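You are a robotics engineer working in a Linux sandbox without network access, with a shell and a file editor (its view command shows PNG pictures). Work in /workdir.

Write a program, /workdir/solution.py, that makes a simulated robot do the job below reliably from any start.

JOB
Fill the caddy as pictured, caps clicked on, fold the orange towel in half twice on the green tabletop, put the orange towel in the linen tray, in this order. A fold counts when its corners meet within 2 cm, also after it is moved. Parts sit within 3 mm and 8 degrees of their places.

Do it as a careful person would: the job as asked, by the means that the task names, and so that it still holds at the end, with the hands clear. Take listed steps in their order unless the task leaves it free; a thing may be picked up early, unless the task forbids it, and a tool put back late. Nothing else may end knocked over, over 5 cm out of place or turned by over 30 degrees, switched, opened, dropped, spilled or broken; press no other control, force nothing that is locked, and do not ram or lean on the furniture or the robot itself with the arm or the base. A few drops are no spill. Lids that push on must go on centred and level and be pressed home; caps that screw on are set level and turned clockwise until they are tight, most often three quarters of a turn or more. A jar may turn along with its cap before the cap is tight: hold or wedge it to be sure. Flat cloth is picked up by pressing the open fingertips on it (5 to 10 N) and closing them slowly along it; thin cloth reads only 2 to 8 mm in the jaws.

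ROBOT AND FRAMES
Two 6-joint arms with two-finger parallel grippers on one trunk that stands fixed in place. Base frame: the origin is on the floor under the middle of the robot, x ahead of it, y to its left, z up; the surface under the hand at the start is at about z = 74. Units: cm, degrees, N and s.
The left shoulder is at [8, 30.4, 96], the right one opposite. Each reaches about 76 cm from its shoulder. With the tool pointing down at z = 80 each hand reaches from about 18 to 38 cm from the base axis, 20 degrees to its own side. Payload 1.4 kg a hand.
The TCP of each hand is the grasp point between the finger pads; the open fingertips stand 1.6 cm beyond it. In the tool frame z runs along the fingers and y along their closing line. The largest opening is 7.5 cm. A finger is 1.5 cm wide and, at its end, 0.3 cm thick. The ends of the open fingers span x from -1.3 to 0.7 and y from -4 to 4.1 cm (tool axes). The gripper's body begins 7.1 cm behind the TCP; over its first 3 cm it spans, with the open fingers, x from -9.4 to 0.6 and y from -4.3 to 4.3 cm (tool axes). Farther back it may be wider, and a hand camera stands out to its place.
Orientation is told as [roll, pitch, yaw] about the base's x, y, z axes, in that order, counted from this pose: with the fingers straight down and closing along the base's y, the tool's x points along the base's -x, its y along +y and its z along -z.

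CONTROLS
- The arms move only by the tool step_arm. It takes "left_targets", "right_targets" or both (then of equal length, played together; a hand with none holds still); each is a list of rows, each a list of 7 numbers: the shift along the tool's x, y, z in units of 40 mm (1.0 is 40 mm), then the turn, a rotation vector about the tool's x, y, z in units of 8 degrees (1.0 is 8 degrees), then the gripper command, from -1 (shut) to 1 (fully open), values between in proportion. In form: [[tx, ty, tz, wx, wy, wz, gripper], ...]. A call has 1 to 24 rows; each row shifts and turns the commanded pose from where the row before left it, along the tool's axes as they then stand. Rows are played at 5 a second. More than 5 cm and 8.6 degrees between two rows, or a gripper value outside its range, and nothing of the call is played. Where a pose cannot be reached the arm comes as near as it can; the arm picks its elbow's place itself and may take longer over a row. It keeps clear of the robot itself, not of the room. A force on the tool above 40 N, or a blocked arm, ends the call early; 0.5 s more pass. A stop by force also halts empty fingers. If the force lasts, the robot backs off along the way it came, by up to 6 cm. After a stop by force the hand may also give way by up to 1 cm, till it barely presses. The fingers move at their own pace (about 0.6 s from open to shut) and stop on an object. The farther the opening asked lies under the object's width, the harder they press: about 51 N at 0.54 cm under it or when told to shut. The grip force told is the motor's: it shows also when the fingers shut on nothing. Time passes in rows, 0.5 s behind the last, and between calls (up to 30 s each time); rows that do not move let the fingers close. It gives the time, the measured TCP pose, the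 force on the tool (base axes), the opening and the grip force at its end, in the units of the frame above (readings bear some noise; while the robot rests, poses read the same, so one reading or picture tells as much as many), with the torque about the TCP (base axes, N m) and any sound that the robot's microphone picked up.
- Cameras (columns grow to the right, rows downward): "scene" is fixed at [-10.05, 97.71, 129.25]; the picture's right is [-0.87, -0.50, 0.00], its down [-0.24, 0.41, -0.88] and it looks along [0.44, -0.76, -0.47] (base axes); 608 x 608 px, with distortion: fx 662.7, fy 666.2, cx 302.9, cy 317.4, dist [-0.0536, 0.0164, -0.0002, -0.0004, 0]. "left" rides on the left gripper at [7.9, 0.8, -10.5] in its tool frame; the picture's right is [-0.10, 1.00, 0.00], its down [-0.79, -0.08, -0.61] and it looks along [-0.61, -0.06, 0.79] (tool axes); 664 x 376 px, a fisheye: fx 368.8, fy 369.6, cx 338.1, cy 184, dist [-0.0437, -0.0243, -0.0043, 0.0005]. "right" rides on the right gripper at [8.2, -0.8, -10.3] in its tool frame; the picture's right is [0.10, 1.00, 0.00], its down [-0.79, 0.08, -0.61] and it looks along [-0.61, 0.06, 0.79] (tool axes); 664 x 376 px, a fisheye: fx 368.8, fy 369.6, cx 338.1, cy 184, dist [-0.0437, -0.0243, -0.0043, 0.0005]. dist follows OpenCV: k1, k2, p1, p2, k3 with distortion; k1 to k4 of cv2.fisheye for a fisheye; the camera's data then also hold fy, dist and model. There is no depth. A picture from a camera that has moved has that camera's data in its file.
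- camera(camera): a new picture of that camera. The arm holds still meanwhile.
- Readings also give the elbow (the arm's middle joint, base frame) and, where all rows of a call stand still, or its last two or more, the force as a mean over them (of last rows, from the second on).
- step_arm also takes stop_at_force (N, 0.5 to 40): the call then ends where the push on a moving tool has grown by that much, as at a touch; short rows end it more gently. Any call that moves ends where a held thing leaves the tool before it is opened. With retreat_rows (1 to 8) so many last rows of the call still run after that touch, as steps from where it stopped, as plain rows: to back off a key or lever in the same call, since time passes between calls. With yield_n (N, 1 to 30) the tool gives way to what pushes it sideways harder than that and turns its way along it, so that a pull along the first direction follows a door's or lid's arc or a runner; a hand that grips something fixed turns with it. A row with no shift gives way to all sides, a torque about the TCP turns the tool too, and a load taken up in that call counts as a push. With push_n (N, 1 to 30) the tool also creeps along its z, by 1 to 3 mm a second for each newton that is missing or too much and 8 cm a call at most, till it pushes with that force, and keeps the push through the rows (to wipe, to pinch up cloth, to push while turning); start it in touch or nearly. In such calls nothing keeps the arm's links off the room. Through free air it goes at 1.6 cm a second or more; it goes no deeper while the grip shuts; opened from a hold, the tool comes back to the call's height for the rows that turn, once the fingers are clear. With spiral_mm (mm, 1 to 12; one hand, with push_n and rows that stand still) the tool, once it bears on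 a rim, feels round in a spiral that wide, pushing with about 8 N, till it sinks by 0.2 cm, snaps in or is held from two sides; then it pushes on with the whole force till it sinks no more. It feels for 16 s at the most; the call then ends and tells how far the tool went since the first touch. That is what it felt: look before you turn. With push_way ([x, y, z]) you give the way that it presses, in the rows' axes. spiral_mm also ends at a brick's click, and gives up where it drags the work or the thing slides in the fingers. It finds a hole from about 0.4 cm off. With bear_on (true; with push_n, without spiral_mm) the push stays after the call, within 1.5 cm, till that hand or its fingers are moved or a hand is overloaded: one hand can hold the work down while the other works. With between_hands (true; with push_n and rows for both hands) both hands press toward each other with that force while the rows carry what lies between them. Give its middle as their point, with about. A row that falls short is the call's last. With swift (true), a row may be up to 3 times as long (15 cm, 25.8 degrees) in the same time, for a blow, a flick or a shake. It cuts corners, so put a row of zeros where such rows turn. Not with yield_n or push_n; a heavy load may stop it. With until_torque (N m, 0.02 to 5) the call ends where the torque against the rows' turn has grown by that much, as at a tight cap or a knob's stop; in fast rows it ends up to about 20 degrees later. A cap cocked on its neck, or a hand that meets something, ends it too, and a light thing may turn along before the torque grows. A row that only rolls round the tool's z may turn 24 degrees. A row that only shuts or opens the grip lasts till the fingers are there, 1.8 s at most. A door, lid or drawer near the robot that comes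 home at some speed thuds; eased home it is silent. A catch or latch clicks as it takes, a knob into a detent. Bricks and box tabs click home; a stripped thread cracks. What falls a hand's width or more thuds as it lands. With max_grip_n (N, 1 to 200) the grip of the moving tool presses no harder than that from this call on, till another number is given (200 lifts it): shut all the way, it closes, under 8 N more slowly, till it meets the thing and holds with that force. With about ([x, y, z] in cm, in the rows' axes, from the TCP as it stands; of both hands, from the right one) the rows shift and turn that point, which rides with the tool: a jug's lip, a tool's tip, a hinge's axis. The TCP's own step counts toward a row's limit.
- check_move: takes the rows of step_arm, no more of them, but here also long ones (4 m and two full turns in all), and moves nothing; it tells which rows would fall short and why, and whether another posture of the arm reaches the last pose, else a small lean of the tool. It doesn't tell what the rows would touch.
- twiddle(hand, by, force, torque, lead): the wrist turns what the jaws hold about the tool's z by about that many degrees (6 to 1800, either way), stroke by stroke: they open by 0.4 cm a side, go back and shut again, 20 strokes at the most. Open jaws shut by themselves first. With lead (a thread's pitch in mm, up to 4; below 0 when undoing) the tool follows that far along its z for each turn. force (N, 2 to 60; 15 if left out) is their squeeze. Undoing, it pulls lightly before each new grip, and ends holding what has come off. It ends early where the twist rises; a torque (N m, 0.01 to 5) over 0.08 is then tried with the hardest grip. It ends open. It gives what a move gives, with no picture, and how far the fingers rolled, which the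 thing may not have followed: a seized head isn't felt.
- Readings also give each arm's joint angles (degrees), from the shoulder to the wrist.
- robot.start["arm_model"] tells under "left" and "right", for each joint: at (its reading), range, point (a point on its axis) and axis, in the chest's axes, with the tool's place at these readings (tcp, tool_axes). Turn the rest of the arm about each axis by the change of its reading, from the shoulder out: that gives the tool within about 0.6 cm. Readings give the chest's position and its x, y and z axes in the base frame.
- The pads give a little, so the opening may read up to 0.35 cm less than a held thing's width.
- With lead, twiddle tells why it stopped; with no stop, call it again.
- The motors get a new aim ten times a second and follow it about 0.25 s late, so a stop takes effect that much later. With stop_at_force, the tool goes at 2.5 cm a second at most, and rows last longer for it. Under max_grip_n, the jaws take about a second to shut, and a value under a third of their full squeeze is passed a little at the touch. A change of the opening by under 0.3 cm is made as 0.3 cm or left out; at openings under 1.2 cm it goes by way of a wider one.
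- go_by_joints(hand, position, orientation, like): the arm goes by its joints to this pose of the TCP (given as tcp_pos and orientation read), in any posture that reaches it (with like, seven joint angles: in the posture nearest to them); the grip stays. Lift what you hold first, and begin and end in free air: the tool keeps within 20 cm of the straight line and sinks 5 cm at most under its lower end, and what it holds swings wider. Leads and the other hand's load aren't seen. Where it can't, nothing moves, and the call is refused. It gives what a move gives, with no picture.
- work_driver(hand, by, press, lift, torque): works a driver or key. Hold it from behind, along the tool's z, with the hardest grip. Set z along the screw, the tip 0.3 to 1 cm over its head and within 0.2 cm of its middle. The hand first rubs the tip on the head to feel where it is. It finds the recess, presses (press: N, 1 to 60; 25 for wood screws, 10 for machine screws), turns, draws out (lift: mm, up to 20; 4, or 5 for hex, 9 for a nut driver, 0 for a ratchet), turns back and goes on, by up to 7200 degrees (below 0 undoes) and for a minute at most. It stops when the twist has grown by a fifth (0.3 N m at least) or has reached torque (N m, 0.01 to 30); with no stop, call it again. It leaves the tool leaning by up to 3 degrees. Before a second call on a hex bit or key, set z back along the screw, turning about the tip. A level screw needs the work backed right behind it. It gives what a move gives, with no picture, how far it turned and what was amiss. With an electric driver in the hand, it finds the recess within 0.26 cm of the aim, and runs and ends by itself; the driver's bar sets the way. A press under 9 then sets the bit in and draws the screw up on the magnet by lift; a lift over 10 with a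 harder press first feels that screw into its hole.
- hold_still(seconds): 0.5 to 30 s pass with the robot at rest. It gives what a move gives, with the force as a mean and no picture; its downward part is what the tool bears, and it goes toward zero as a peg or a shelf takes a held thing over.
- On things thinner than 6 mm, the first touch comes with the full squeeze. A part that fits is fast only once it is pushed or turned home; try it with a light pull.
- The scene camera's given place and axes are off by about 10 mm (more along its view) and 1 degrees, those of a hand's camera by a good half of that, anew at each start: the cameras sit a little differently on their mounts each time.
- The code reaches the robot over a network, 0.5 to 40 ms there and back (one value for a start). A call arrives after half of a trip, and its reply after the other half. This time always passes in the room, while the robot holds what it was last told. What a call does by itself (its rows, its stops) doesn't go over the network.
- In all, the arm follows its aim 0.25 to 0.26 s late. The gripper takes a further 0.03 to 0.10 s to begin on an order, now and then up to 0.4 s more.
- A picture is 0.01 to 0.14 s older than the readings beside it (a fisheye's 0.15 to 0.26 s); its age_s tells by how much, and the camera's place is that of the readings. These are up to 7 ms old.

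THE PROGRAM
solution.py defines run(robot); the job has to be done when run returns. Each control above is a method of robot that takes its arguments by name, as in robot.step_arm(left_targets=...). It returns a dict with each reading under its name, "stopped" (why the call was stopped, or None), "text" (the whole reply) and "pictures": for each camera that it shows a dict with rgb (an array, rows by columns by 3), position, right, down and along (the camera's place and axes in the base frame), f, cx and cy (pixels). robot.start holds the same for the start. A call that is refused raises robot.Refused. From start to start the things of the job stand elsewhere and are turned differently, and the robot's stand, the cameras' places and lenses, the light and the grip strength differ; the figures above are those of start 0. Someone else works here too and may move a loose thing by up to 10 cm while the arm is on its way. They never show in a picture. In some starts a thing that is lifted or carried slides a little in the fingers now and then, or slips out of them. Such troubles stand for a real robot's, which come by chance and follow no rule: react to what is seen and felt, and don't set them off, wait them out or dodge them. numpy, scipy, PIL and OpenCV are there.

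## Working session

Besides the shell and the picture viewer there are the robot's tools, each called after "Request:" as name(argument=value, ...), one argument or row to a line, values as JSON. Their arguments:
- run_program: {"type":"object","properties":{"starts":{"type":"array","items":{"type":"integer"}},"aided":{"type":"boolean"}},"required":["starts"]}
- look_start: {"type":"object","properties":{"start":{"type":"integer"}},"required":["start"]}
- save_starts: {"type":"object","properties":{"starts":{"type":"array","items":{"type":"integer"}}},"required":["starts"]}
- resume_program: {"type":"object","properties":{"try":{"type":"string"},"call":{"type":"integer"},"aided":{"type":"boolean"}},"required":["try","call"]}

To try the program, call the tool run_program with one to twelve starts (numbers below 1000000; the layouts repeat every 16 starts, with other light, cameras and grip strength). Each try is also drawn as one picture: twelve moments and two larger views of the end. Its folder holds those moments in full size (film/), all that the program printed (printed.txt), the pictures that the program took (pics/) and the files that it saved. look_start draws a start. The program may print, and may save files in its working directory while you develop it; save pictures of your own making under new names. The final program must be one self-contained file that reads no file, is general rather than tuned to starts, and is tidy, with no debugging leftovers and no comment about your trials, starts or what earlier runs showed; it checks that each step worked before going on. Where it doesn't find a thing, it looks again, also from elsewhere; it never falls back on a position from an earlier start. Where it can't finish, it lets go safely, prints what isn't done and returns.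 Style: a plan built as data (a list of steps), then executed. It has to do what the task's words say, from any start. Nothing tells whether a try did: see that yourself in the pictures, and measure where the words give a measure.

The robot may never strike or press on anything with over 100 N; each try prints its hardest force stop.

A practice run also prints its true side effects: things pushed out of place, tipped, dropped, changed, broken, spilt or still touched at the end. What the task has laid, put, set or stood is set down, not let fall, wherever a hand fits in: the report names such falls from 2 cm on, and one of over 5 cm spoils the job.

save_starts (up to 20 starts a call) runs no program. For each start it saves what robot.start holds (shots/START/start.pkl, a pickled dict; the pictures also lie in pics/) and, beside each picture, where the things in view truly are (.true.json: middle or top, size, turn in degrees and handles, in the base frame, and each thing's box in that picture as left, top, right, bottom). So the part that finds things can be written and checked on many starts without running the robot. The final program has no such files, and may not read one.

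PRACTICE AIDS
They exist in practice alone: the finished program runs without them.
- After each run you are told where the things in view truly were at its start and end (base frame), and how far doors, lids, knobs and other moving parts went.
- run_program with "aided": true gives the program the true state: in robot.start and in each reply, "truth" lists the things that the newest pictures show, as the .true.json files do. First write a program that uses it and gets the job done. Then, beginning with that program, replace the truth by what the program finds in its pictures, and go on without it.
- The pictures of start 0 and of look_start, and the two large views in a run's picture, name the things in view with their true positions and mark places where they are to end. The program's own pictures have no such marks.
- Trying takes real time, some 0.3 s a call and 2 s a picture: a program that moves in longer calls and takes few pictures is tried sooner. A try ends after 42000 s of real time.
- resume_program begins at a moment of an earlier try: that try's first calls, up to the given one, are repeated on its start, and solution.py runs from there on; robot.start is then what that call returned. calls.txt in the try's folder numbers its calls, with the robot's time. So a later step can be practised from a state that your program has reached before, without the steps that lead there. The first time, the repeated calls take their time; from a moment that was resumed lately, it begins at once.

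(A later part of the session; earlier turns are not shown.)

Request:
run_program(
  starts=[72,75],
  aided=true,
)

```text
start 72: the program ran to its end; ended at 2780 s after 1579 calls; force stops 0; side effects: none; picture: runs/088_start72/film.png
truly, at the start (base frame, cm): shampoo bottle middle [34.7, 7.2, 79.1], turned 124.0 degrees; shower gel bottle middle [23.1, 17.8, 79.1], turned 126.0 degrees; conditioner bottle middle [34.0, 28.7, 79.1], turned 167.0 degrees; tooth mug middle [28.6, 47.0, 77.5], turned 149.0 degrees; guest soap middle [29.9, 36.2, 75.1], turned -139.0 degrees; small nail brush middle [41.4, 33.9, 75.2], turned 108.0 degrees; shower coin middle [43.0, 13.2, 75.8], turned -114.0 degrees; blue bottle cap middle [43.4, 49.7, 75.0], turned 146.0 degrees; green bottle cap middle [37.0, 50.9, 75.0], turned -157.0 degrees; pink bottle cap middle [32.0, 15.8, 75.0], turned 144.0 degrees; orange towel middle [51.4, -10.7, 76.1], its own corners [[48.0, -6.0, 74.2], [62.2, -13.9, 74.3], [58.1, -21.9, 75.0], [38.0, -2.1, 74.3]], 25% lying open; green tabletop top [57.0, -6.0, 74.0], turned 90.0 degrees; kit basket top [49.3, -39.5, 74.4], turned -96.0 degrees; token holder middle [43.2, 13.1, 74.7], turned -114.0 degrees; shower caddy middle [55.0, 31.5, 75.7], turned -90.0 degrees
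truly, at the end (base frame, cm): shampoo bottle middle [58.1, 38.7, 79.9], turned 152.0 degrees; shower gel bottle middle [58.2, 32.5, 79.9], turned 128.0 degrees; conditioner bottle middle [58.3, 26.4, 79.9], turned 165.0 degrees; tooth mug middle [51.8, 39.3, 78.3], turned 131.0 degrees; guest soap middle [51.7, 33.3, 75.9], turned -89.0 degrees; small nail brush middle [51.8, 26.5, 76.1], turned 90.0 degrees; shower coin middle [58.2, 21.8, 76.1], turned -90.0 degrees; blue bottle cap middle [58.1, 38.7, 84.9], turned 112.0 degrees; green bottle cap middle [58.2, 32.5, 84.9], turned -177.0 degrees; pink bottle cap middle [58.3, 26.4, 84.9], turned 174.0 degrees; orange towel middle [47.3, -39.7, 75.6], its own corners [[35.9, -32.6, 76.0], [36.3, -31.3, 75.9], [36.2, -31.0, 74.7], [38.1, -30.1, 76.1]], 26% lying open; green tabletop top [57.0, -6.0, 74.0], turned 90.0 degrees; kit basket top [48.4, -39.3, 74.4], turned -97.0 degrees; linen tray middle [48.4, -39.3, 76.2], turned -97.0 degrees; shower caddy middle [54.9, 31.5, 75.7], turned -90.0 degrees; token holder middle [42.1, 14.6, 74.7], turned -114.0 degrees
green bottle: it does not show where it was
fold the towel again: the towel's edges do not meet
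fold the towel again: the towel's edges do not meet
fold the towel again: the towel's edges do not meet
spread the towel: the arm did not follow
spread the towel: the right hand gets no hold of the towel
spread the towel: the left hand cannot reach [35.2 28.3 79.7]
coin holder: stopped in row 3 (left hand): the held thing left the tool; the commanded pose is now the measured one
coin holder: it has been moved
left: []

start 75: the program ran to its end; ended at 1021 s after 615 calls; force stops 0; side effects: none; picture: runs/088_start75/film.png
truly, at the start (base frame, cm): shampoo bottle middle [29.7, 26.1, 79.1], turned -4.0 degrees; shower gel bottle middle [32.7, 52.2, 79.1], turned -79.0 degrees; conditioner bottle middle [52.4, 46.7, 79.1], turned 102.0 degrees; tooth mug middle [40.4, 32.0, 77.5], turned 98.0 degrees; guest soap middle [35.5, 42.6, 75.1], turned 121.0 degrees; small nail brush middle [43.9, 22.9, 75.2], turned -88.0 degrees; shower coin middle [52.4, 10.0, 75.8], turned -72.0 degrees; blue bottle cap middle [59.1, 8.7, 75.0], turned -83.0 degrees; green bottle cap middle [45.1, 10.2, 75.0], turned -35.0 degrees; pink bottle cap middle [31.9, 33.2, 75.0], turned -118.0 degrees; orange towel middle [47.4, -17.4, 76.1], its own corners [[45.8, -11.9, 74.2], [56.9, -23.9, 74.3], [50.2, -29.9, 75.2], [38.7, -7.2, 74.3]], 26% lying open; green tabletop top [62.0, -6.0, 74.0], turned 90.0 degrees; kit basket top [51.8, -49.9, 74.4], turned -101.0 degrees; token holder middle [52.6, 10.1, 74.7], turned -72.0 degrees
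truly, at the end (base frame, cm): shampoo bottle middle [63.1, 38.8, 79.9], turned -46.0 degrees; shower gel bottle middle [63.2, 32.6, 79.9], turned -98.0 degrees; conditioner bottle middle [63.3, 26.4, 79.9], turned 97.0 degrees; tooth mug middle [56.9, 39.3, 78.3], turned 108.0 degrees; guest soap middle [56.8, 33.2, 75.9], turned -89.0 degrees; small nail brush middle [56.8, 26.4, 76.1], turned -90.0 degrees; shower coin middle [63.2, 21.9, 76.1], turned -89.0 degrees; blue bottle cap middle [63.1, 38.8, 84.9], turned -59.0 degrees; green bottle cap middle [63.2, 32.6, 84.9], turned -16.0 degrees; pink bottle cap middle [63.3, 26.4, 84.9], turned -160.0 degrees; orange towel middle [51.6, -49.0, 75.6], its own corners [[41.8, -39.4, 75.4], [41.6, -39.2, 76.2], [43.1, -39.4, 76.5], [41.9, -39.5, 74.8]], 27% lying open; green tabletop top [62.0, -6.0, 74.0], turned 90.0 degrees; kit basket top [51.2, -49.8, 74.4], turned -103.0 degrees; linen tray middle [51.2, -49.8, 76.2], turned -103.0 degrees; shower caddy middle [59.9, 31.6, 75.7], turned -90.0 degrees
blue bottle: the left hand cannot reach [62.3 39.  82.5]
soap: it does not go in
soap: it does not go in
mug: it has been moved
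left: []
```

```bash
cd /workdir && ls runs | tail -5 && wc -l src/*.py && cat dev/tl.sh && python3 dev/f3.py 088
```

```text
086_start67
087_start68
087_start74
088_start72
088_start75
   138 src/10_geometry.py
   350 src/20_arm.py
   310 src/30_vision.py
   104 src/35_things.py
   270 src/40_scene.py
   155 src/50_reach.py
   354 src/60_parts.py
   135 src/70_cloth.py
   137 src/75_hands.py
    50 src/78_bench.py
   486 src/80_towel.py
    61 src/90_plan.py
  2550 total
#!/bin/bash
# tl.sh RUNNO [width] [from]: the towel part of the logs
for f in /workdir/runs/$1*/log.txt; do echo "== $f"; sed 's/array//g;s/np.float64//g;s/  */ /g' $f | awk "/${3:-STEP find the towel|resumed}/{p=1} p" | cut -c1-${2:-200}; done
runs/088_start72/log.txt
  across         along  1.1  1.3  0.0  lat -0.1  0.1  0.0  up  0.5  1.1  3.0  xy 1.3 3d 3.0
  patted         along  1.1  1.3  0.2  lat -0.1  0.1 -0.1  up  0.5  1.1  2.0  xy 1.3 3d 2.0
  across         along  0.8  0.9 -0.4  lat -0.5 -1.7  0.2  up  1.3  1.3  1.9  xy 2.3 3d 2.4
  patted         along  0.8  0.9 -0.5  lat -0.5 -1.8  0.7  up  1.1  1.2  1.7  xy 2.8 3d 2.9
  spine          along  0.8  1.0 -0.7  lat -0.5 -1.8  0.6  up  1.1  1.2  1.8  xy 2.9 3d 3.0
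  in tray        along -0.0  0.1 -1.7  lat -0.4 -1.7  1.1  up  1.2  1.3  1.6  xy 3.3 3d 3.3
runs/088_start75/log.txt
  across         along  1.0  1.1 -0.5  lat -0.4 -0.7 -0.7  up  0.6  1.6  1.7  xy 1.6 3d 2.1
  patted         along  1.0  1.0 -0.7  lat -0.4 -0.5 -0.5  up  0.6  1.5  1.7  xy 1.7 3d 2.0
  spine          along  1.0  1.0 -0.7  lat -0.3 -0.4 -0.4  up  0.6  1.5  1.7  xy 1.7 3d 2.0
  in tray        along  0.1  0.3 -1.1  lat  0.0  0.1  0.2  up  0.6  1.4  1.7  xy 1.4 3d 2.0
```

```bash
cd /workdir && cat src/80_towel.py
```

```text
# ---------------------------------------------------------------- folding the towel

LENGTH, BREADTH = 49.5, 30.0
TRAY_WALL = 10.35

# How far inside the edge a corner and a folded end are pinched, and how far they reach beyond the fingers when let go.
CORNER_DEPTH, CORNER_INSET, CORNER_FLAP = 3.8, 1.5, 3.8
END_DEPTH, END_FLAP = 5.5, 5.7
TIP_DEPTHS = 3.6, 4.5, 6.0

# The widths between which the jaws hold a whole loop of one layer, and the flap of a loop that has slipped.
FULL_LOOP, SLIPPED_FLAP = (0.36, 0.58), 3.1

# The second fold pushes the inner layer out at the end that is moved. The first fold lays it back by about half of that.
ALLOWANCE = 1.55

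# The hands' ways, as distances and heights: along a lane, over the folding bench, and from the tray's middle.
TRAILING = [(0.3, 38), (0, 59), (0, 54), (0.35, 45), (0.65, 31), (1, 9)]
DOWN_AND_BACK = [(17, 26.8), (7, 22.8), (-1, 16.5), (-3, 12.5), (1, 10), (6, 7)]
INTO_TRAY = [(-22, 7.5), (-14, 9), (-7, 11), (-2, 12), (2, 9), (5, 6), (7.7, 3)]

OVERVIEW = {"left": [(30, 22, 98, 0, -70), (42, 8, 96, -10, 0), (25, 2, 96, 0, -20), (22, 24, 98, 5, 0)],
            "right": [(32, -8, 96, -5, 50), (38, -2, 93, -12, 30), (28, -30, 100, 5, -20), (32, -45, 95, 10, 0),
                      (24, -18, 98, 5, 20), (44, -24, 97, -15, 0), (30, -50, 100, 0, -35), (27, -42, 100, 8, 0)]}

# An end of the folded towel: its frame (a quarter of the towel's breadth from the crease, with x pointing out of the cloth),
# its breadth, and how far inside its outline the edge of an upper layer lies.
End = namedtuple("End", "frame breadth step")


class Folder:
    """Spreads the towel with both hands, folds it twice and lays it in the tray."""

    def __init__(self, rig, scene):
        self.rig, self.scene, self.hands = rig, scene, Hands(rig, scene)
        self.arms = self.left, self.right = rig.arms
        self.spreading = self.folding = self.lanes = self.middle = self.tray_was = None
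        self.span, self.taken, self.poor_folds = 0.0, {arm: None for arm in self.arms}, itertools.count(1)

    # ---- looking

    def survey(self):
        """Find the tray, the towel and the room to work in."""
        scene, seen = self.scene, []
        for arm in self.arms:
            for count, place in enumerate(OVERVIEW[arm.name]):
                if (count < 6 or not scene.tray.found) and arm.reaches(station(*place)):
                    self.rig.travel(arm, station(*place), 93.0, WIDEST)
                    view = scene.look(arm)
                    seen.append(Silhouette(view))
                    scene.update(view.copy())
            self.hands.stand_by(arm)
        self.middle = Footprint(seen).middle
        self.find_benches()

    def find_benches(self):
        scene, room = self.scene, self.scene.room(self.scene.things["coin holder"])
        self.spreading, self.folding = (find_bench(self.rig, room, patch) for patch in (SPREADING, FOLDING))
        self.lanes = {arm.name: find_lane(arm, room) for arm in self.arms}
        note("benches", [(T[:2, 3], round(bearing(T[:3, 0])), round(room(apply(T, covered(p))).min(), 1)) for T, p in ((self.spreading, SPREADING), (self.folding, FOLDING))], self.middle, scene.tray.spot)

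    def needed(self):
        """Points of the table that the towel will pass over."""
        heap = self.middle + 9 * np.array([heading(way) for way in range(0, 360, 30)])
        lanes = [np.linspace(*lane, 15) for lane in self.lanes.values()]
        return np.vstack([heap, *lanes, apply(self.spreading, covered(SPREADING)), apply(self.folding, covered(FOLDING))])

    def view(self, arm, point, yaw, height=CRUISE):
        self.rig.travel(arm, vantage(self.scene, arm, level(point), height, 0, yaw), min(height, CRUISE), WIDEST)
        return Silhouette(self.scene.look(arm))

    def footprint(self):
        """Look at the towel from several sides."""
        seen = []
        for arm, yaws in ((self.right, (10, 75)), (self.left, (-65,))):
            self.hands.stand_by(self.hands.other(arm))
            for yaw in yaws:
                seen.append(self.view(arm, self.middle, yaw, 94.0))
                self.middle = Footprint(seen).middle
        return Footprint(seen)

    def corner_near(self, arm, point, within, flaw=0.75, fits=lambda corner: True):
        """The plainest corner that a hand's camera shows near a point, or None."""
        corners = Silhouette(self.scene.look(arm)).corners()
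        note("corners", arm.name, point[:2], [(c.point[:2].round(1).tolist(), round(float(c.flaw), 2), round(bearing(inward(c))), round(c.clear)) for c in corners if c.flaw < 1.5 and norm(c.point - level(point)) < within + 4])
        corners = [c for c in corners if c.flaw < flaw and norm(c.point - level(point)) < within and fits(c)]
        return min(corners, key=lambda c: c.flaw + 0.3 * norm(c.point - level(point)) / within, default=None)

    def find_folded(self, length):
        """The frame of the folded towel, with x towards its open side. It has to be a rectangle of some length."""
        self.hands.stand_by(self.left)
        seen = []
        for yaw in (0, 35, -25):
            seen.append(self.view(self.right, self.middle - 3 * heading(yaw), yaw, 89 + length / 5))
            middle, along, size, filled = Footprint(seen).rectangle()
            note("rectangle", middle, along, size, filled)
            self.middle = middle
            if abs(size[0] - length - 0.5) < 3.5 and abs(size[1] - BREADTH / 2 - 1.5) < 3.5 and filled > 0.8:
                return on_table(*middle[:2], wrap(bearing(along) + 90, 180))
        raise Undone("the towel does not lie folded")

    # ---- holding

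    def corner_pinch(self, arm, corner, edge):
        """The pinch that takes a corner over its first or second edge."""
        along = corner.edges[edge]
        into = (1 - 2 * edge) * cross(UP, along)
        point = corner.point + CORNER_DEPTH * into + CORNER_INSET * along
        return self.hands.plan(arm, point, -into, CORNER_DEPTH + 1.2, [bearing(along)] if edge == (arm is self.right) else None, 0)

    def take_corner(self, arm, corner):
        """Pinch up a corner after a close look, if possible over the edge that runs towards the other hand."""
        best = int(arm is self.right)
        for edge in (best, 1 - best):
            pinch = self.corner_pinch(arm, corner, edge)
            if pinch is not None:
                self.hands.hover(arm, pinch, 2.5)
                corner = self.corner_near(arm, corner.point, 2.0, 0.9) or corner
                self.taken[arm] = corner if edge == best else None
                if self.hands.pinch(arm, self.corner_pinch(arm, corner, edge) or pinch):
                    return True
        return False

    def take_tip(self, arm, tip, out):
        """Pinch up as little as will hold of a part of the towel that sticks out some way. Returns whether the hand has it."""
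        self.taken[arm] = None
        for depth in TIP_DEPTHS:
            pinch = self.hands.plan(arm, tip - depth * out, out, depth + 1.2, pitch=-5)
            if pinch is None:
                break
            self.hands.hover(arm, pinch, 4.0)
            border = Silhouette(self.scene.look(arm)).border()
            border = border[np.linalg.norm(border - tip, axis=1) < 5]
            if len(border) == 0:
                raise Trouble("the towel has been moved")
            tip = border[border @ out > (border @ out).max() - 0.3].mean(axis=0)
            if self.hands.pinch(arm, self.hands.plan(arm, tip - depth * out, out, depth + 1.2, pitch=-5) or pinch):
                return True
        return False

    def take_end(self, arm, footprint, way):
        """Pinch the towel up where it reaches farthest some way."""
        room = self.scene.room()
        ends = [end for end in footprint.ends_towards(way) if room(end[None])[0] > 1.5]
        if not any(self.take_tip(arm, end, unit(footprint.outward(end) + way)) for end in ends[:8]):
            raise Trouble(f"the {arm.name} hand gets no hold of the towel")

    def held(self, bench, ahead, height, slack=0.0):
        """Both hands' poses with the towel between them, over a bench."""
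        poses = {}
        for arm in self.arms:
            tip = apply(bench, (ahead, arm.side * (self.span - slack) / 2, height))
            yaw = bearing(bench[:3, 0]) - (90 * arm.side if self.taken[arm] else 0)
            poses[arm] = hand_at(tip, within_twist(arm, tip, yaw))
        return poses

    def carry(self, stages, step=2.5, **options):
        self.hands.steer({arm: [stage[arm] for stage in stages] for arm in stages[0]}, step, **options)
        if not all(map(self.hands.holds, stages[0])):
            raise Trouble("the towel has left the fingers")

    def between_hands(self):
        return norm(tip_of(self.left) - tip_of(self.right))

    def stretch(self):
        """Lift the towel and draw the hands apart until it holds them back."""
        self.span = max(self.between_hands(), 24.0)
        self.carry([{arm: shifted(arm.pose(), 10 * UP) for arm in self.arms}, self.held(self.spreading, 2, 34)])
        while self.span - self.between_hands() < 1.2 and self.span < 60:
            self.span += 2.5
            self.carry([self.held(self.spreading, 2, 34)], rest=1)
        note("span", self.span, self.between_hands())
        self.span = self.between_hands() + 0.5

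    def recover(self):
        """Leave the hands empty and high. What they hold is lowered onto the table first."""
        for arm in self.arms:
            if arm.adrift:
                self.rig.rise(arm, arm.pose()[2, 3] + 3)
        holding = [arm for arm in self.arms if self.hands.holds(arm)]
        try:
            if len(holding) == 1:
                self.hands.stand_by(self.hands.other(holding[0]))
            if any(tip_of(arm)[2] > TABLE_Z + 5 for arm in holding):
                self.span, height = min(self.between_hands(), 30.0), tip_of(holding[0])[2] - TABLE_Z
                stages = self.held(self.spreading, -2, max(height, 15)), self.held(self.spreading, 12, 4)
                self.hands.steer({arm: [stage[arm] for stage in stages] for arm in holding})
        finally:
            self.rig.set_jaws(self.arms, 5.0, rest=3)
            for arm in self.arms:
                self.rig.rise(arm, CRUISE)

    # ---- spreading

    def trail(self, arm):
        """Let the towel hang from one hand, so that it untwists, and draw it out on the table, lowest corner first."""
        (start, end), stages = self.lanes[arm.name], []
        self.hands.stand_by(self.hands.other(arm))
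        for share, height in TRAILING:
            tip = start + share * (end - start) + height * UP
            stages.append({arm: hand_at(tip, within_twist(arm, tip, -45 * arm.side))})
        lifted = {arm: shifted(arm.pose(), 14 * UP + 0.4 * (self.middle - level(tip_of(arm))))}
        self.carry([lifted, *stages[:2]], 3.0, rest=12)
        shot("one hand")
        self.carry(stages[2:], 2.0, rest=1)
        self.middle = (start + end) / 2
        tell("trailed")

    def lay_out(self, hang):
        """Draw the hanging towel down onto the table, so that its free corners trail and lie flat."""
        bench, narrower = self.spreading, max(1.5, self.span - 40)
        self.carry([self.held(bench, -12, hang + 4, 1.5)], rest=6)
        shot("hang")
        self.carry([self.held(bench, -12, hang + 2, 1.5), self.held(bench, 6, hang - 4, 1.5),
                    self.held(bench, 15, hang - 12, 1 + narrower / 3), self.held(bench, 15, 4, narrower)], 2.0, rest=1)
        shot("laid")

    def release(self, arm):
        self.rig.set_jaws([arm], 5.0, rest=3)
        self.hands.steer({arm: [shifted(arm.pose(), 11 * UP)]}, opening=WIDEST)

    def trailing_corner(self, arm):
        """A plain corner that points back on a hand's side of the bench, or None."""
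        bench = self.spreading
        for ahead, aside in ((-5, 20), (5, 15)):
            expected = apply(bench, (ahead, arm.side * aside, 0))
            self.rig.travel(arm, vantage(self.scene, arm, expected, CRUISE, 0, -30 * arm.side), 88.0, WIDEST)
            corner = self.corner_near(arm, expected, 13.0, 1.1, lambda c: inward(c) @ bench[:3, 0] > -0.1)
            if corner:
                return corner
        return None

    def take_tail(self, arm, start, end):
        """Take the tail of the towel, which lies drawn out from one point towards another."""
        seen = [self.view(arm, start + share * (end - start), -yaw * arm.side) for share, yaw in ((0.35, 50), (0.2, 20))]
        self.take_end(arm, Footprint(seen), unit(start - end))

    def change_over(self, arm, clear=9.0, beyond=0.0):
        """Let go, and take the corner that trails on the hand's side, if it lies clear and far enough from the other hand."""
        self.release(arm)
        corner = self.trailing_corner(arm)
        if corner is None or corner.clear < clear or norm(corner.point - tip_of(self.hands.other(arm))) < beyond:
            return False
        return self.take_corner(arm, corner)

    def has_long_edge(self):
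        """Whether the hands hold one layer each, taken at the two ends of a long edge that lay flat."""
        left, right = self.taken[self.left], self.taken[self.right]
        if left is None or right is None or max(arm.width for arm in self.arms) > FULL_LOOP[1]:
            return False
        edge = right.point - left.point
        plain = max(left.flaw, right.flaw) < 0.62 and min(left.clear, right.clear) > 8
        straight = min(left.edges[0] @ unit(edge), -right.edges[1] @ unit(edge)) > 0.9
        return plain and straight and abs(norm(edge) - LENGTH) < 2.5 and abs(self.span + 1.7 - LENGTH) < 2.5

    def take_first(self):
        """Take the lying towel by its left end."""
        footprint = self.footprint()
        left_end, right_end = sorted(footprint.ends(), key=lambda end: -end[1])
        self.hands.stand_by(self.right)
        self.rig.travel(self.left, vantage(self.scene, self.left, left_end, 86.0, 0, -50), 88.0, WIDEST)
        corner = self.corner_near(self.left, left_end, 5.0, 1.2)
        if corner is None or not self.take_corner(self.left, corner):
            self.take_end(self.left, footprint, unit(unit(left_end - right_end) + vec(0, 0.3, 0)))

    def spread(self):
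        """Get the two corners of a long edge into the hands.

        The lowest point of a hanging towel is a corner, so taking it in turns leads to a diagonal. When that is
        laid out, the other corners trail on two flaps, and changing over to the upper one gives a long edge.
        From then on both hands change over, until they have a good hold of an edge that lay flat.
        """
        self.take_first()
        poor_holds = itertools.count(1)
        for _ in range(16):
            if not all(map(self.hands.holds, self.arms)):
                older = next(filter(self.hands.holds, self.arms))
                self.trail(older)
                self.take_tail(self.hands.other(older), *self.lanes[older.name])
            self.middle = apply(self.spreading, (8, 0, 0))
            self.stretch()
            if self.has_long_edge() and (min(arm.width for arm in self.arms) > FULL_LOOP[0] or next(poor_holds) > 2):
                return
            diagonal = self.span > LENGTH + 1.5
            self.lay_out(22.0 if diagonal else 25.0)
            if diagonal:
                if not self.change_over(self.right, 17.0):
                    self.take_tail(self.right, *apply(self.spreading, [(18, -29, 0), (6, 5, 0)]))
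                    self.change_over(self.left)
            elif self.span < LENGTH - 8:
                self.release(older)
            elif self.change_over(older):
                self.change_over(self.hands.other(older), beyond=LENGTH - 7)
        raise Trouble("the towel will not spread")

    # ---- the first fold

    def over(self, corners, short, height, slack=0.0):
        """The pinches from which the long edge would fall some way short of two corners on the table."""
        middle, along = sum(corners.values()) / 2, unit(corners[self.left] - corners[self.right])
        out, pinches = cross(along, UP), {}
        for arm in self.arms:
            flap = CORNER_FLAP if arm.width > FULL_LOOP[0] else SLIPPED_FLAP
            point = middle - (flap + short) * out + (ALLOWANCE + arm.side * (self.span - slack) / 2) * along + height * UP
            pinches[arm] = Pinch(point, out, 6.0, within_twist(arm, point, bearing(-arm.side * along)), 0, 0)
        return pinches

    def carry_to(self, pinches, step):
        self.carry([{arm: Hands.pinching(pinch, 0.0) for arm, pinch in pinches.items()}], step, rest=2)

    def find_corners(self, expected, within):
        corners = {arm: self.corner_near(arm, expected[arm], within, 0.95) for arm in self.arms}
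        if None in corners.values() or abs(norm(corners[self.left].point - corners[self.right].point) - LENGTH) > 2.5:
            return None
        return {arm: corner.point for arm, corner in corners.items()}

    def lay_lower_half(self):
        """Lay the lower half of the hanging towel on the table, towards the robot. Returns its two corners."""
        bench = self.folding
        for sink in (0.0, 0.8, -0.8):
            self.carry([self.held(bench, 17, BREADTH)], hinged=True, rest=6)
            shot("hang")
            self.carry([self.held(bench, ahead, height - sink) for ahead, height in DOWN_AND_BACK], 1.5, hinged=True, rest=2)
            shot("back")
            corners = self.find_corners({arm: apply(bench, (BREADTH / 2, arm.side * LENGTH / 2, 0)) for arm in self.arms}, 6.0)
            if corners:
                return corners
            self.carry([self.held(bench, 6, 20)], hinged=True)
        raise Undone("the towel's corners do not lie flat")

    def fold_lengthwise(self):
        """Bring the held edge onto the other long edge."""
        if not all(map(self.hands.holds, self.arms)):
            raise Undone("the towel is not in the hands")
        self.middle = apply(self.folding, (BREADTH / 4, 0, 0))
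        corners = self.lay_lower_half()
        self.carry_to(self.over(corners, 2.0, 3.5), 1.0)
        pinches = self.over(self.find_corners(corners, 2.0) or corners, 0.0, 1.9, 0.8 * (self.span - self.between_hands()))
        self.carry_to(pinches, 0.7)
        tell("there")
        self.hands.let_go(pinches)
        shot("folded")

    # ---- the second fold

    def yaw_at(self, end):
        """The way to the open side of the folded towel, from the frame of an end."""
        return bearing(end[:3, 1] * (end[:3, 1] @ self.folding[:3, 0]))

    def astride(self, end, out, height, yaw=None):
        """The hand over the middle line of the folded towel, closing along it."""
        return hand_at(apply(end, (out, 0, height)), self.yaw_at(end) if yaw is None else yaw)

    def find_end(self, guess, within, layers=2, breadth=None):
        """An end of the folded towel near a guess at its frame, or None. With the breadth given, the crease need not show."""
        shown, side = Silhouette(self.scene.look(self.right), layers * CLOTH), np.sign(guess[:3, 1] @ self.folding[:3, 0])
        (x, y, _), (seam_x, seam_y, _) = ((apply(inverse(guess), points) * (1, side, 1) + (0, BREADTH / 4, 0)).T
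                                          for points in (shown.border(), shown.seams()))
        across, near = x[(np.abs(x) < within) & (np.abs(y - 9) < 4.5)], np.abs(x + 4) < 2.5
        open_side = y[near & (np.abs(y - BREADTH / 2 - 0.5) < within + 1)]
        crease = y[near & (np.abs(y) < within)] if breadth is None else open_side - breadth
        note("end", guess[:2, 3], [(len(v), np.percentile(v, (10, 50, 90))) for v in (across, open_side, crease) if len(v)])
        if min(len(across), len(open_side), len(crease)) < 8:
            return None
        across, open_side, crease = map(np.median, (across, open_side, crease))
        depths = np.minimum(across - seam_x, open_side - seam_y)[(seam_y > crease + 5) & (seam_x > -15)]
        note("breadth", round(open_side - crease, 2), "step", round(depths.max(initial=0), 1))
        return End(guess @ pose((across, side * crease, 0)), open_side - crease, depths.max(initial=0))

    def inspect_end(self, guess, layers):
        """Find an end of the folded towel, and see that its edges meet. After a few poor folds, a poor one has to do."""
        for back in (6.5, 10):
            above = shifted(self.astride(guess, -2.5, 9), -back * heading(self.yaw_at(guess)))
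            self.rig.travel(self.right, leant_out(self.right, above, hinged=True), 86.0, WIDEST)
            end = self.find_end(guess, 3.5, layers)
            if end:
                neat = -0.65 < end.breadth - BREADTH / 2 < 0.67 * layers and end.step < 2.4
                if neat or next(self.poor_folds) > 3:
                    return end
                raise Undone("the towel's edges do not meet")
        raise Trouble("the towel has been moved")

    def take_middle_of(self, guess, layers):
        """Look at an end of the folded towel and pinch it up. Returns where it was."""
        arm, end = self.right, self.inspect_end(guess, layers).frame
        pinches = (self.hands.plan(arm, apply(end, (-END_DEPTH, 0, 0)), end[:3, 0], opening, [self.yaw_at(end)], 0, layers)
                   for opening in (WIDEST, 7.0, 6.5, 6.1))
        pinch = next(filter(None, pinches), None)
        if pinch is None:
            raise Undone("the hand has no room beside the towel")
        self.hands.steer({arm: [shifted(Hands.pinching(pinch, pinch.opening), 3.5 * UP)]}, opening=pinch.opening, rest=1)
        if not self.hands.pinch(arm, pinch):
            raise Trouble("the fingers missed the towel")
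        return end

    def fold_across(self):
        """Lay the right end of the strip on its left end, crease on crease."""
        arm, strip = self.right, self.find_folded(LENGTH)
        goal, breadth, _ = self.inspect_end(strip @ pose((0, LENGTH / 2, 0), turn_z(90)), 2)
        end = self.take_middle_of(strip @ pose((0, -LENGTH / 2, 0), turn_z(-90)), 2)
        self.carry([{arm: self.astride(end, *stage)} for stage in ((-10, 9), (-20, 16), (-31, 16.5))], 1.2, rest=2)
        for within, stages in ((4.0, [(-11, 12)]), (1.5, [(-7, 7), (-END_FLAP, 3.2)])):
            moved = self.find_end(goal, within, 2, breadth)
            goal = moved.frame if moved else goal
            self.carry([{arm: self.astride(goal, *stage)} for stage in stages], 1.1, rest=2)
            tell("on the way")
        self.hands.let_go({arm: Pinch(apply(goal, (-END_FLAP, 0, 3.0)), goal[:3, 0], 6.5, self.yaw_at(goal), 0, 0)})
        self.middle = apply(goal, (-LENGTH / 4, 0, 0))
        tell("across")
        pats = [self.astride(goal @ pose((0, aside, 0)), -2.2, height) for aside in (0, -5.5) for height in (6, 0.8, 0.8, 6)]
        self.rig.set_jaws([arm], 0.0, rest=2)
        self.hands.steer({arm: pats}, 1.0)
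        shot("patted")
        self.inspect_end(goal, 3.4)

    # ---- into the tray

    def find_tray(self):
        arm, tray = self.right, self.scene.tray
        for turn in (0, 40, -40):
            middle = tray.pose()[:3, 3] if tray.found else vec(46, -45, TABLE_Z)
            self.rig.travel(arm, vantage(self.scene, arm, middle, 94.0, -10, facing(arm, middle) + turn), 93.0, WIDEST)
            if self.scene.find(self.scene.look(arm), tray, 14.0):
                return on_table(*tray.spot[:2], wrap(tray.spot[2] + 45, 180) - 45)
        raise Trouble("the tray is not to be found")

    def wall_grips(self, places):
        """The hand's poses on a long wall of the tray, for as many of the tray's places in a row as one grip will reach."""
        ways = ((hand_at(apply(T, (0, side * TRAY_WALL, 2.0)), bearing(T[:3, 0]), 0, pitch) for T in places)
                for side in (1, -1) for pitch in range(0, -41, -5))
        return max((list(itertools.takewhile(lambda T: self.right.reaches(T, shifted(T, 4 * UP)), way)) for way in ways), key=len)

    def slide_tray(self, goal):
        """Take the tray by a long wall and slide it to a place. Returns where it then is."""
        arm = self.right
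        for _ in range(5):
            tray = self.find_tray()
            note("tray", tray[:2, 3], bearing(tray[:3, 0]), goal[:2, 3], bearing(goal[:3, 0]), TRUTH.get("linen tray", {}).get("centre"))
            gap = difference(goal, tray)
            if norm(gap[:3]) < 1.5 and abs(gap[5]) < 0.07:
                return tray
            places = [blend(tray, goal, share) for share in np.linspace(0, 1, 1 + steps_between(tray, goal, 1.2))]
            way = self.wall_grips(places)
            if len(way) < 2:
                break
            self.rig.travel(arm, way[0], 86.0, 3.5)
            self.rig.set_jaws([arm], 0.0, rest=4, max_grip_n=20)
            note("tray wall", arm.width, len(way), len(places))
            self.rig.play({arm: arm.along([shifted(T, 0.2 * UP) for T in way])}, rest=2)
            reached = places[len(way) - 1]
            self.scene.forget(self.scene.tray, (*reached[:2, 3], bearing(reached[:3, 0])), 0.5, 3.0)
            self.rig.set_jaws([arm], 2.0, rest=3)
            self.rig.rise(arm, 86.0)
        raise Trouble("the tray does not move")

    def make_room(self):
        """Slide the tray away to the right if it is near the towel's way."""
        tray = self.find_tray()
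        self.tray_was = tray if self.tray_was is None else self.tray_was
        if TRAY[0].gap(apply(inverse(tray), self.needed())).min() < 5:
            room, wall = self.scene.room(self.scene.tray), apply(self.tray_was, lattice((-12, 12), (-TRAY_WALL,) * 2, (0, 0), 3))
            shift = next((far for far in (9, 7, 5) if np.median(room(wall - (0, far, 0))) > 0), 3)
            self.slide_tray(shifted(self.tray_was, (0, -shift, 0)))
            self.view(self.right, apply(self.tray_was, (0, TRAY_WALL, 0)), 0, 96.0)
            self.find_benches()

    def put_back(self):
        if self.tray_was is not None:
            self.slide_tray(self.tray_was)

    def put_in_tray(self):
        """Turn the tray's end to the towel and draw the towel in over the rim, so that it never hangs and its layers stay put."""
        arm = self.right
        spine = self.find_folded(LENGTH / 2) @ pose((0, -LENGTH / 4, 0), turn_z(-90))
        tray = self.slide_tray(spine @ pose((22, 0, 0)))
        self.take_middle_of(spine, 3.4)
        tell("spine")
        self.carry([{arm: self.astride(tray, *stage)} for stage in INTO_TRAY], 1.0, rest=1)
        self.hands.let_go({arm: Pinch(apply(tray, (INTO_TRAY[-1][0], 0, 2.4)), tray[:3, 0], 5.5, self.yaw_at(tray), 0, 2)})
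        shot("in tray")
        self.middle = tray[:3, 3]
        self.scene.tray.colours |= 1 << ORANGE
        lying = apply(inverse(tray), Footprint([self.view(arm, self.middle, 0, 96.0)]).points)
        note("lying", lying.min(axis=0), lying.max(axis=0))
        if (np.abs(lying[:, :2]) < (17.5, 12.5)).all(axis=1).mean() < 0.95:
            raise Trouble("the towel hangs over the tray's rim")
```

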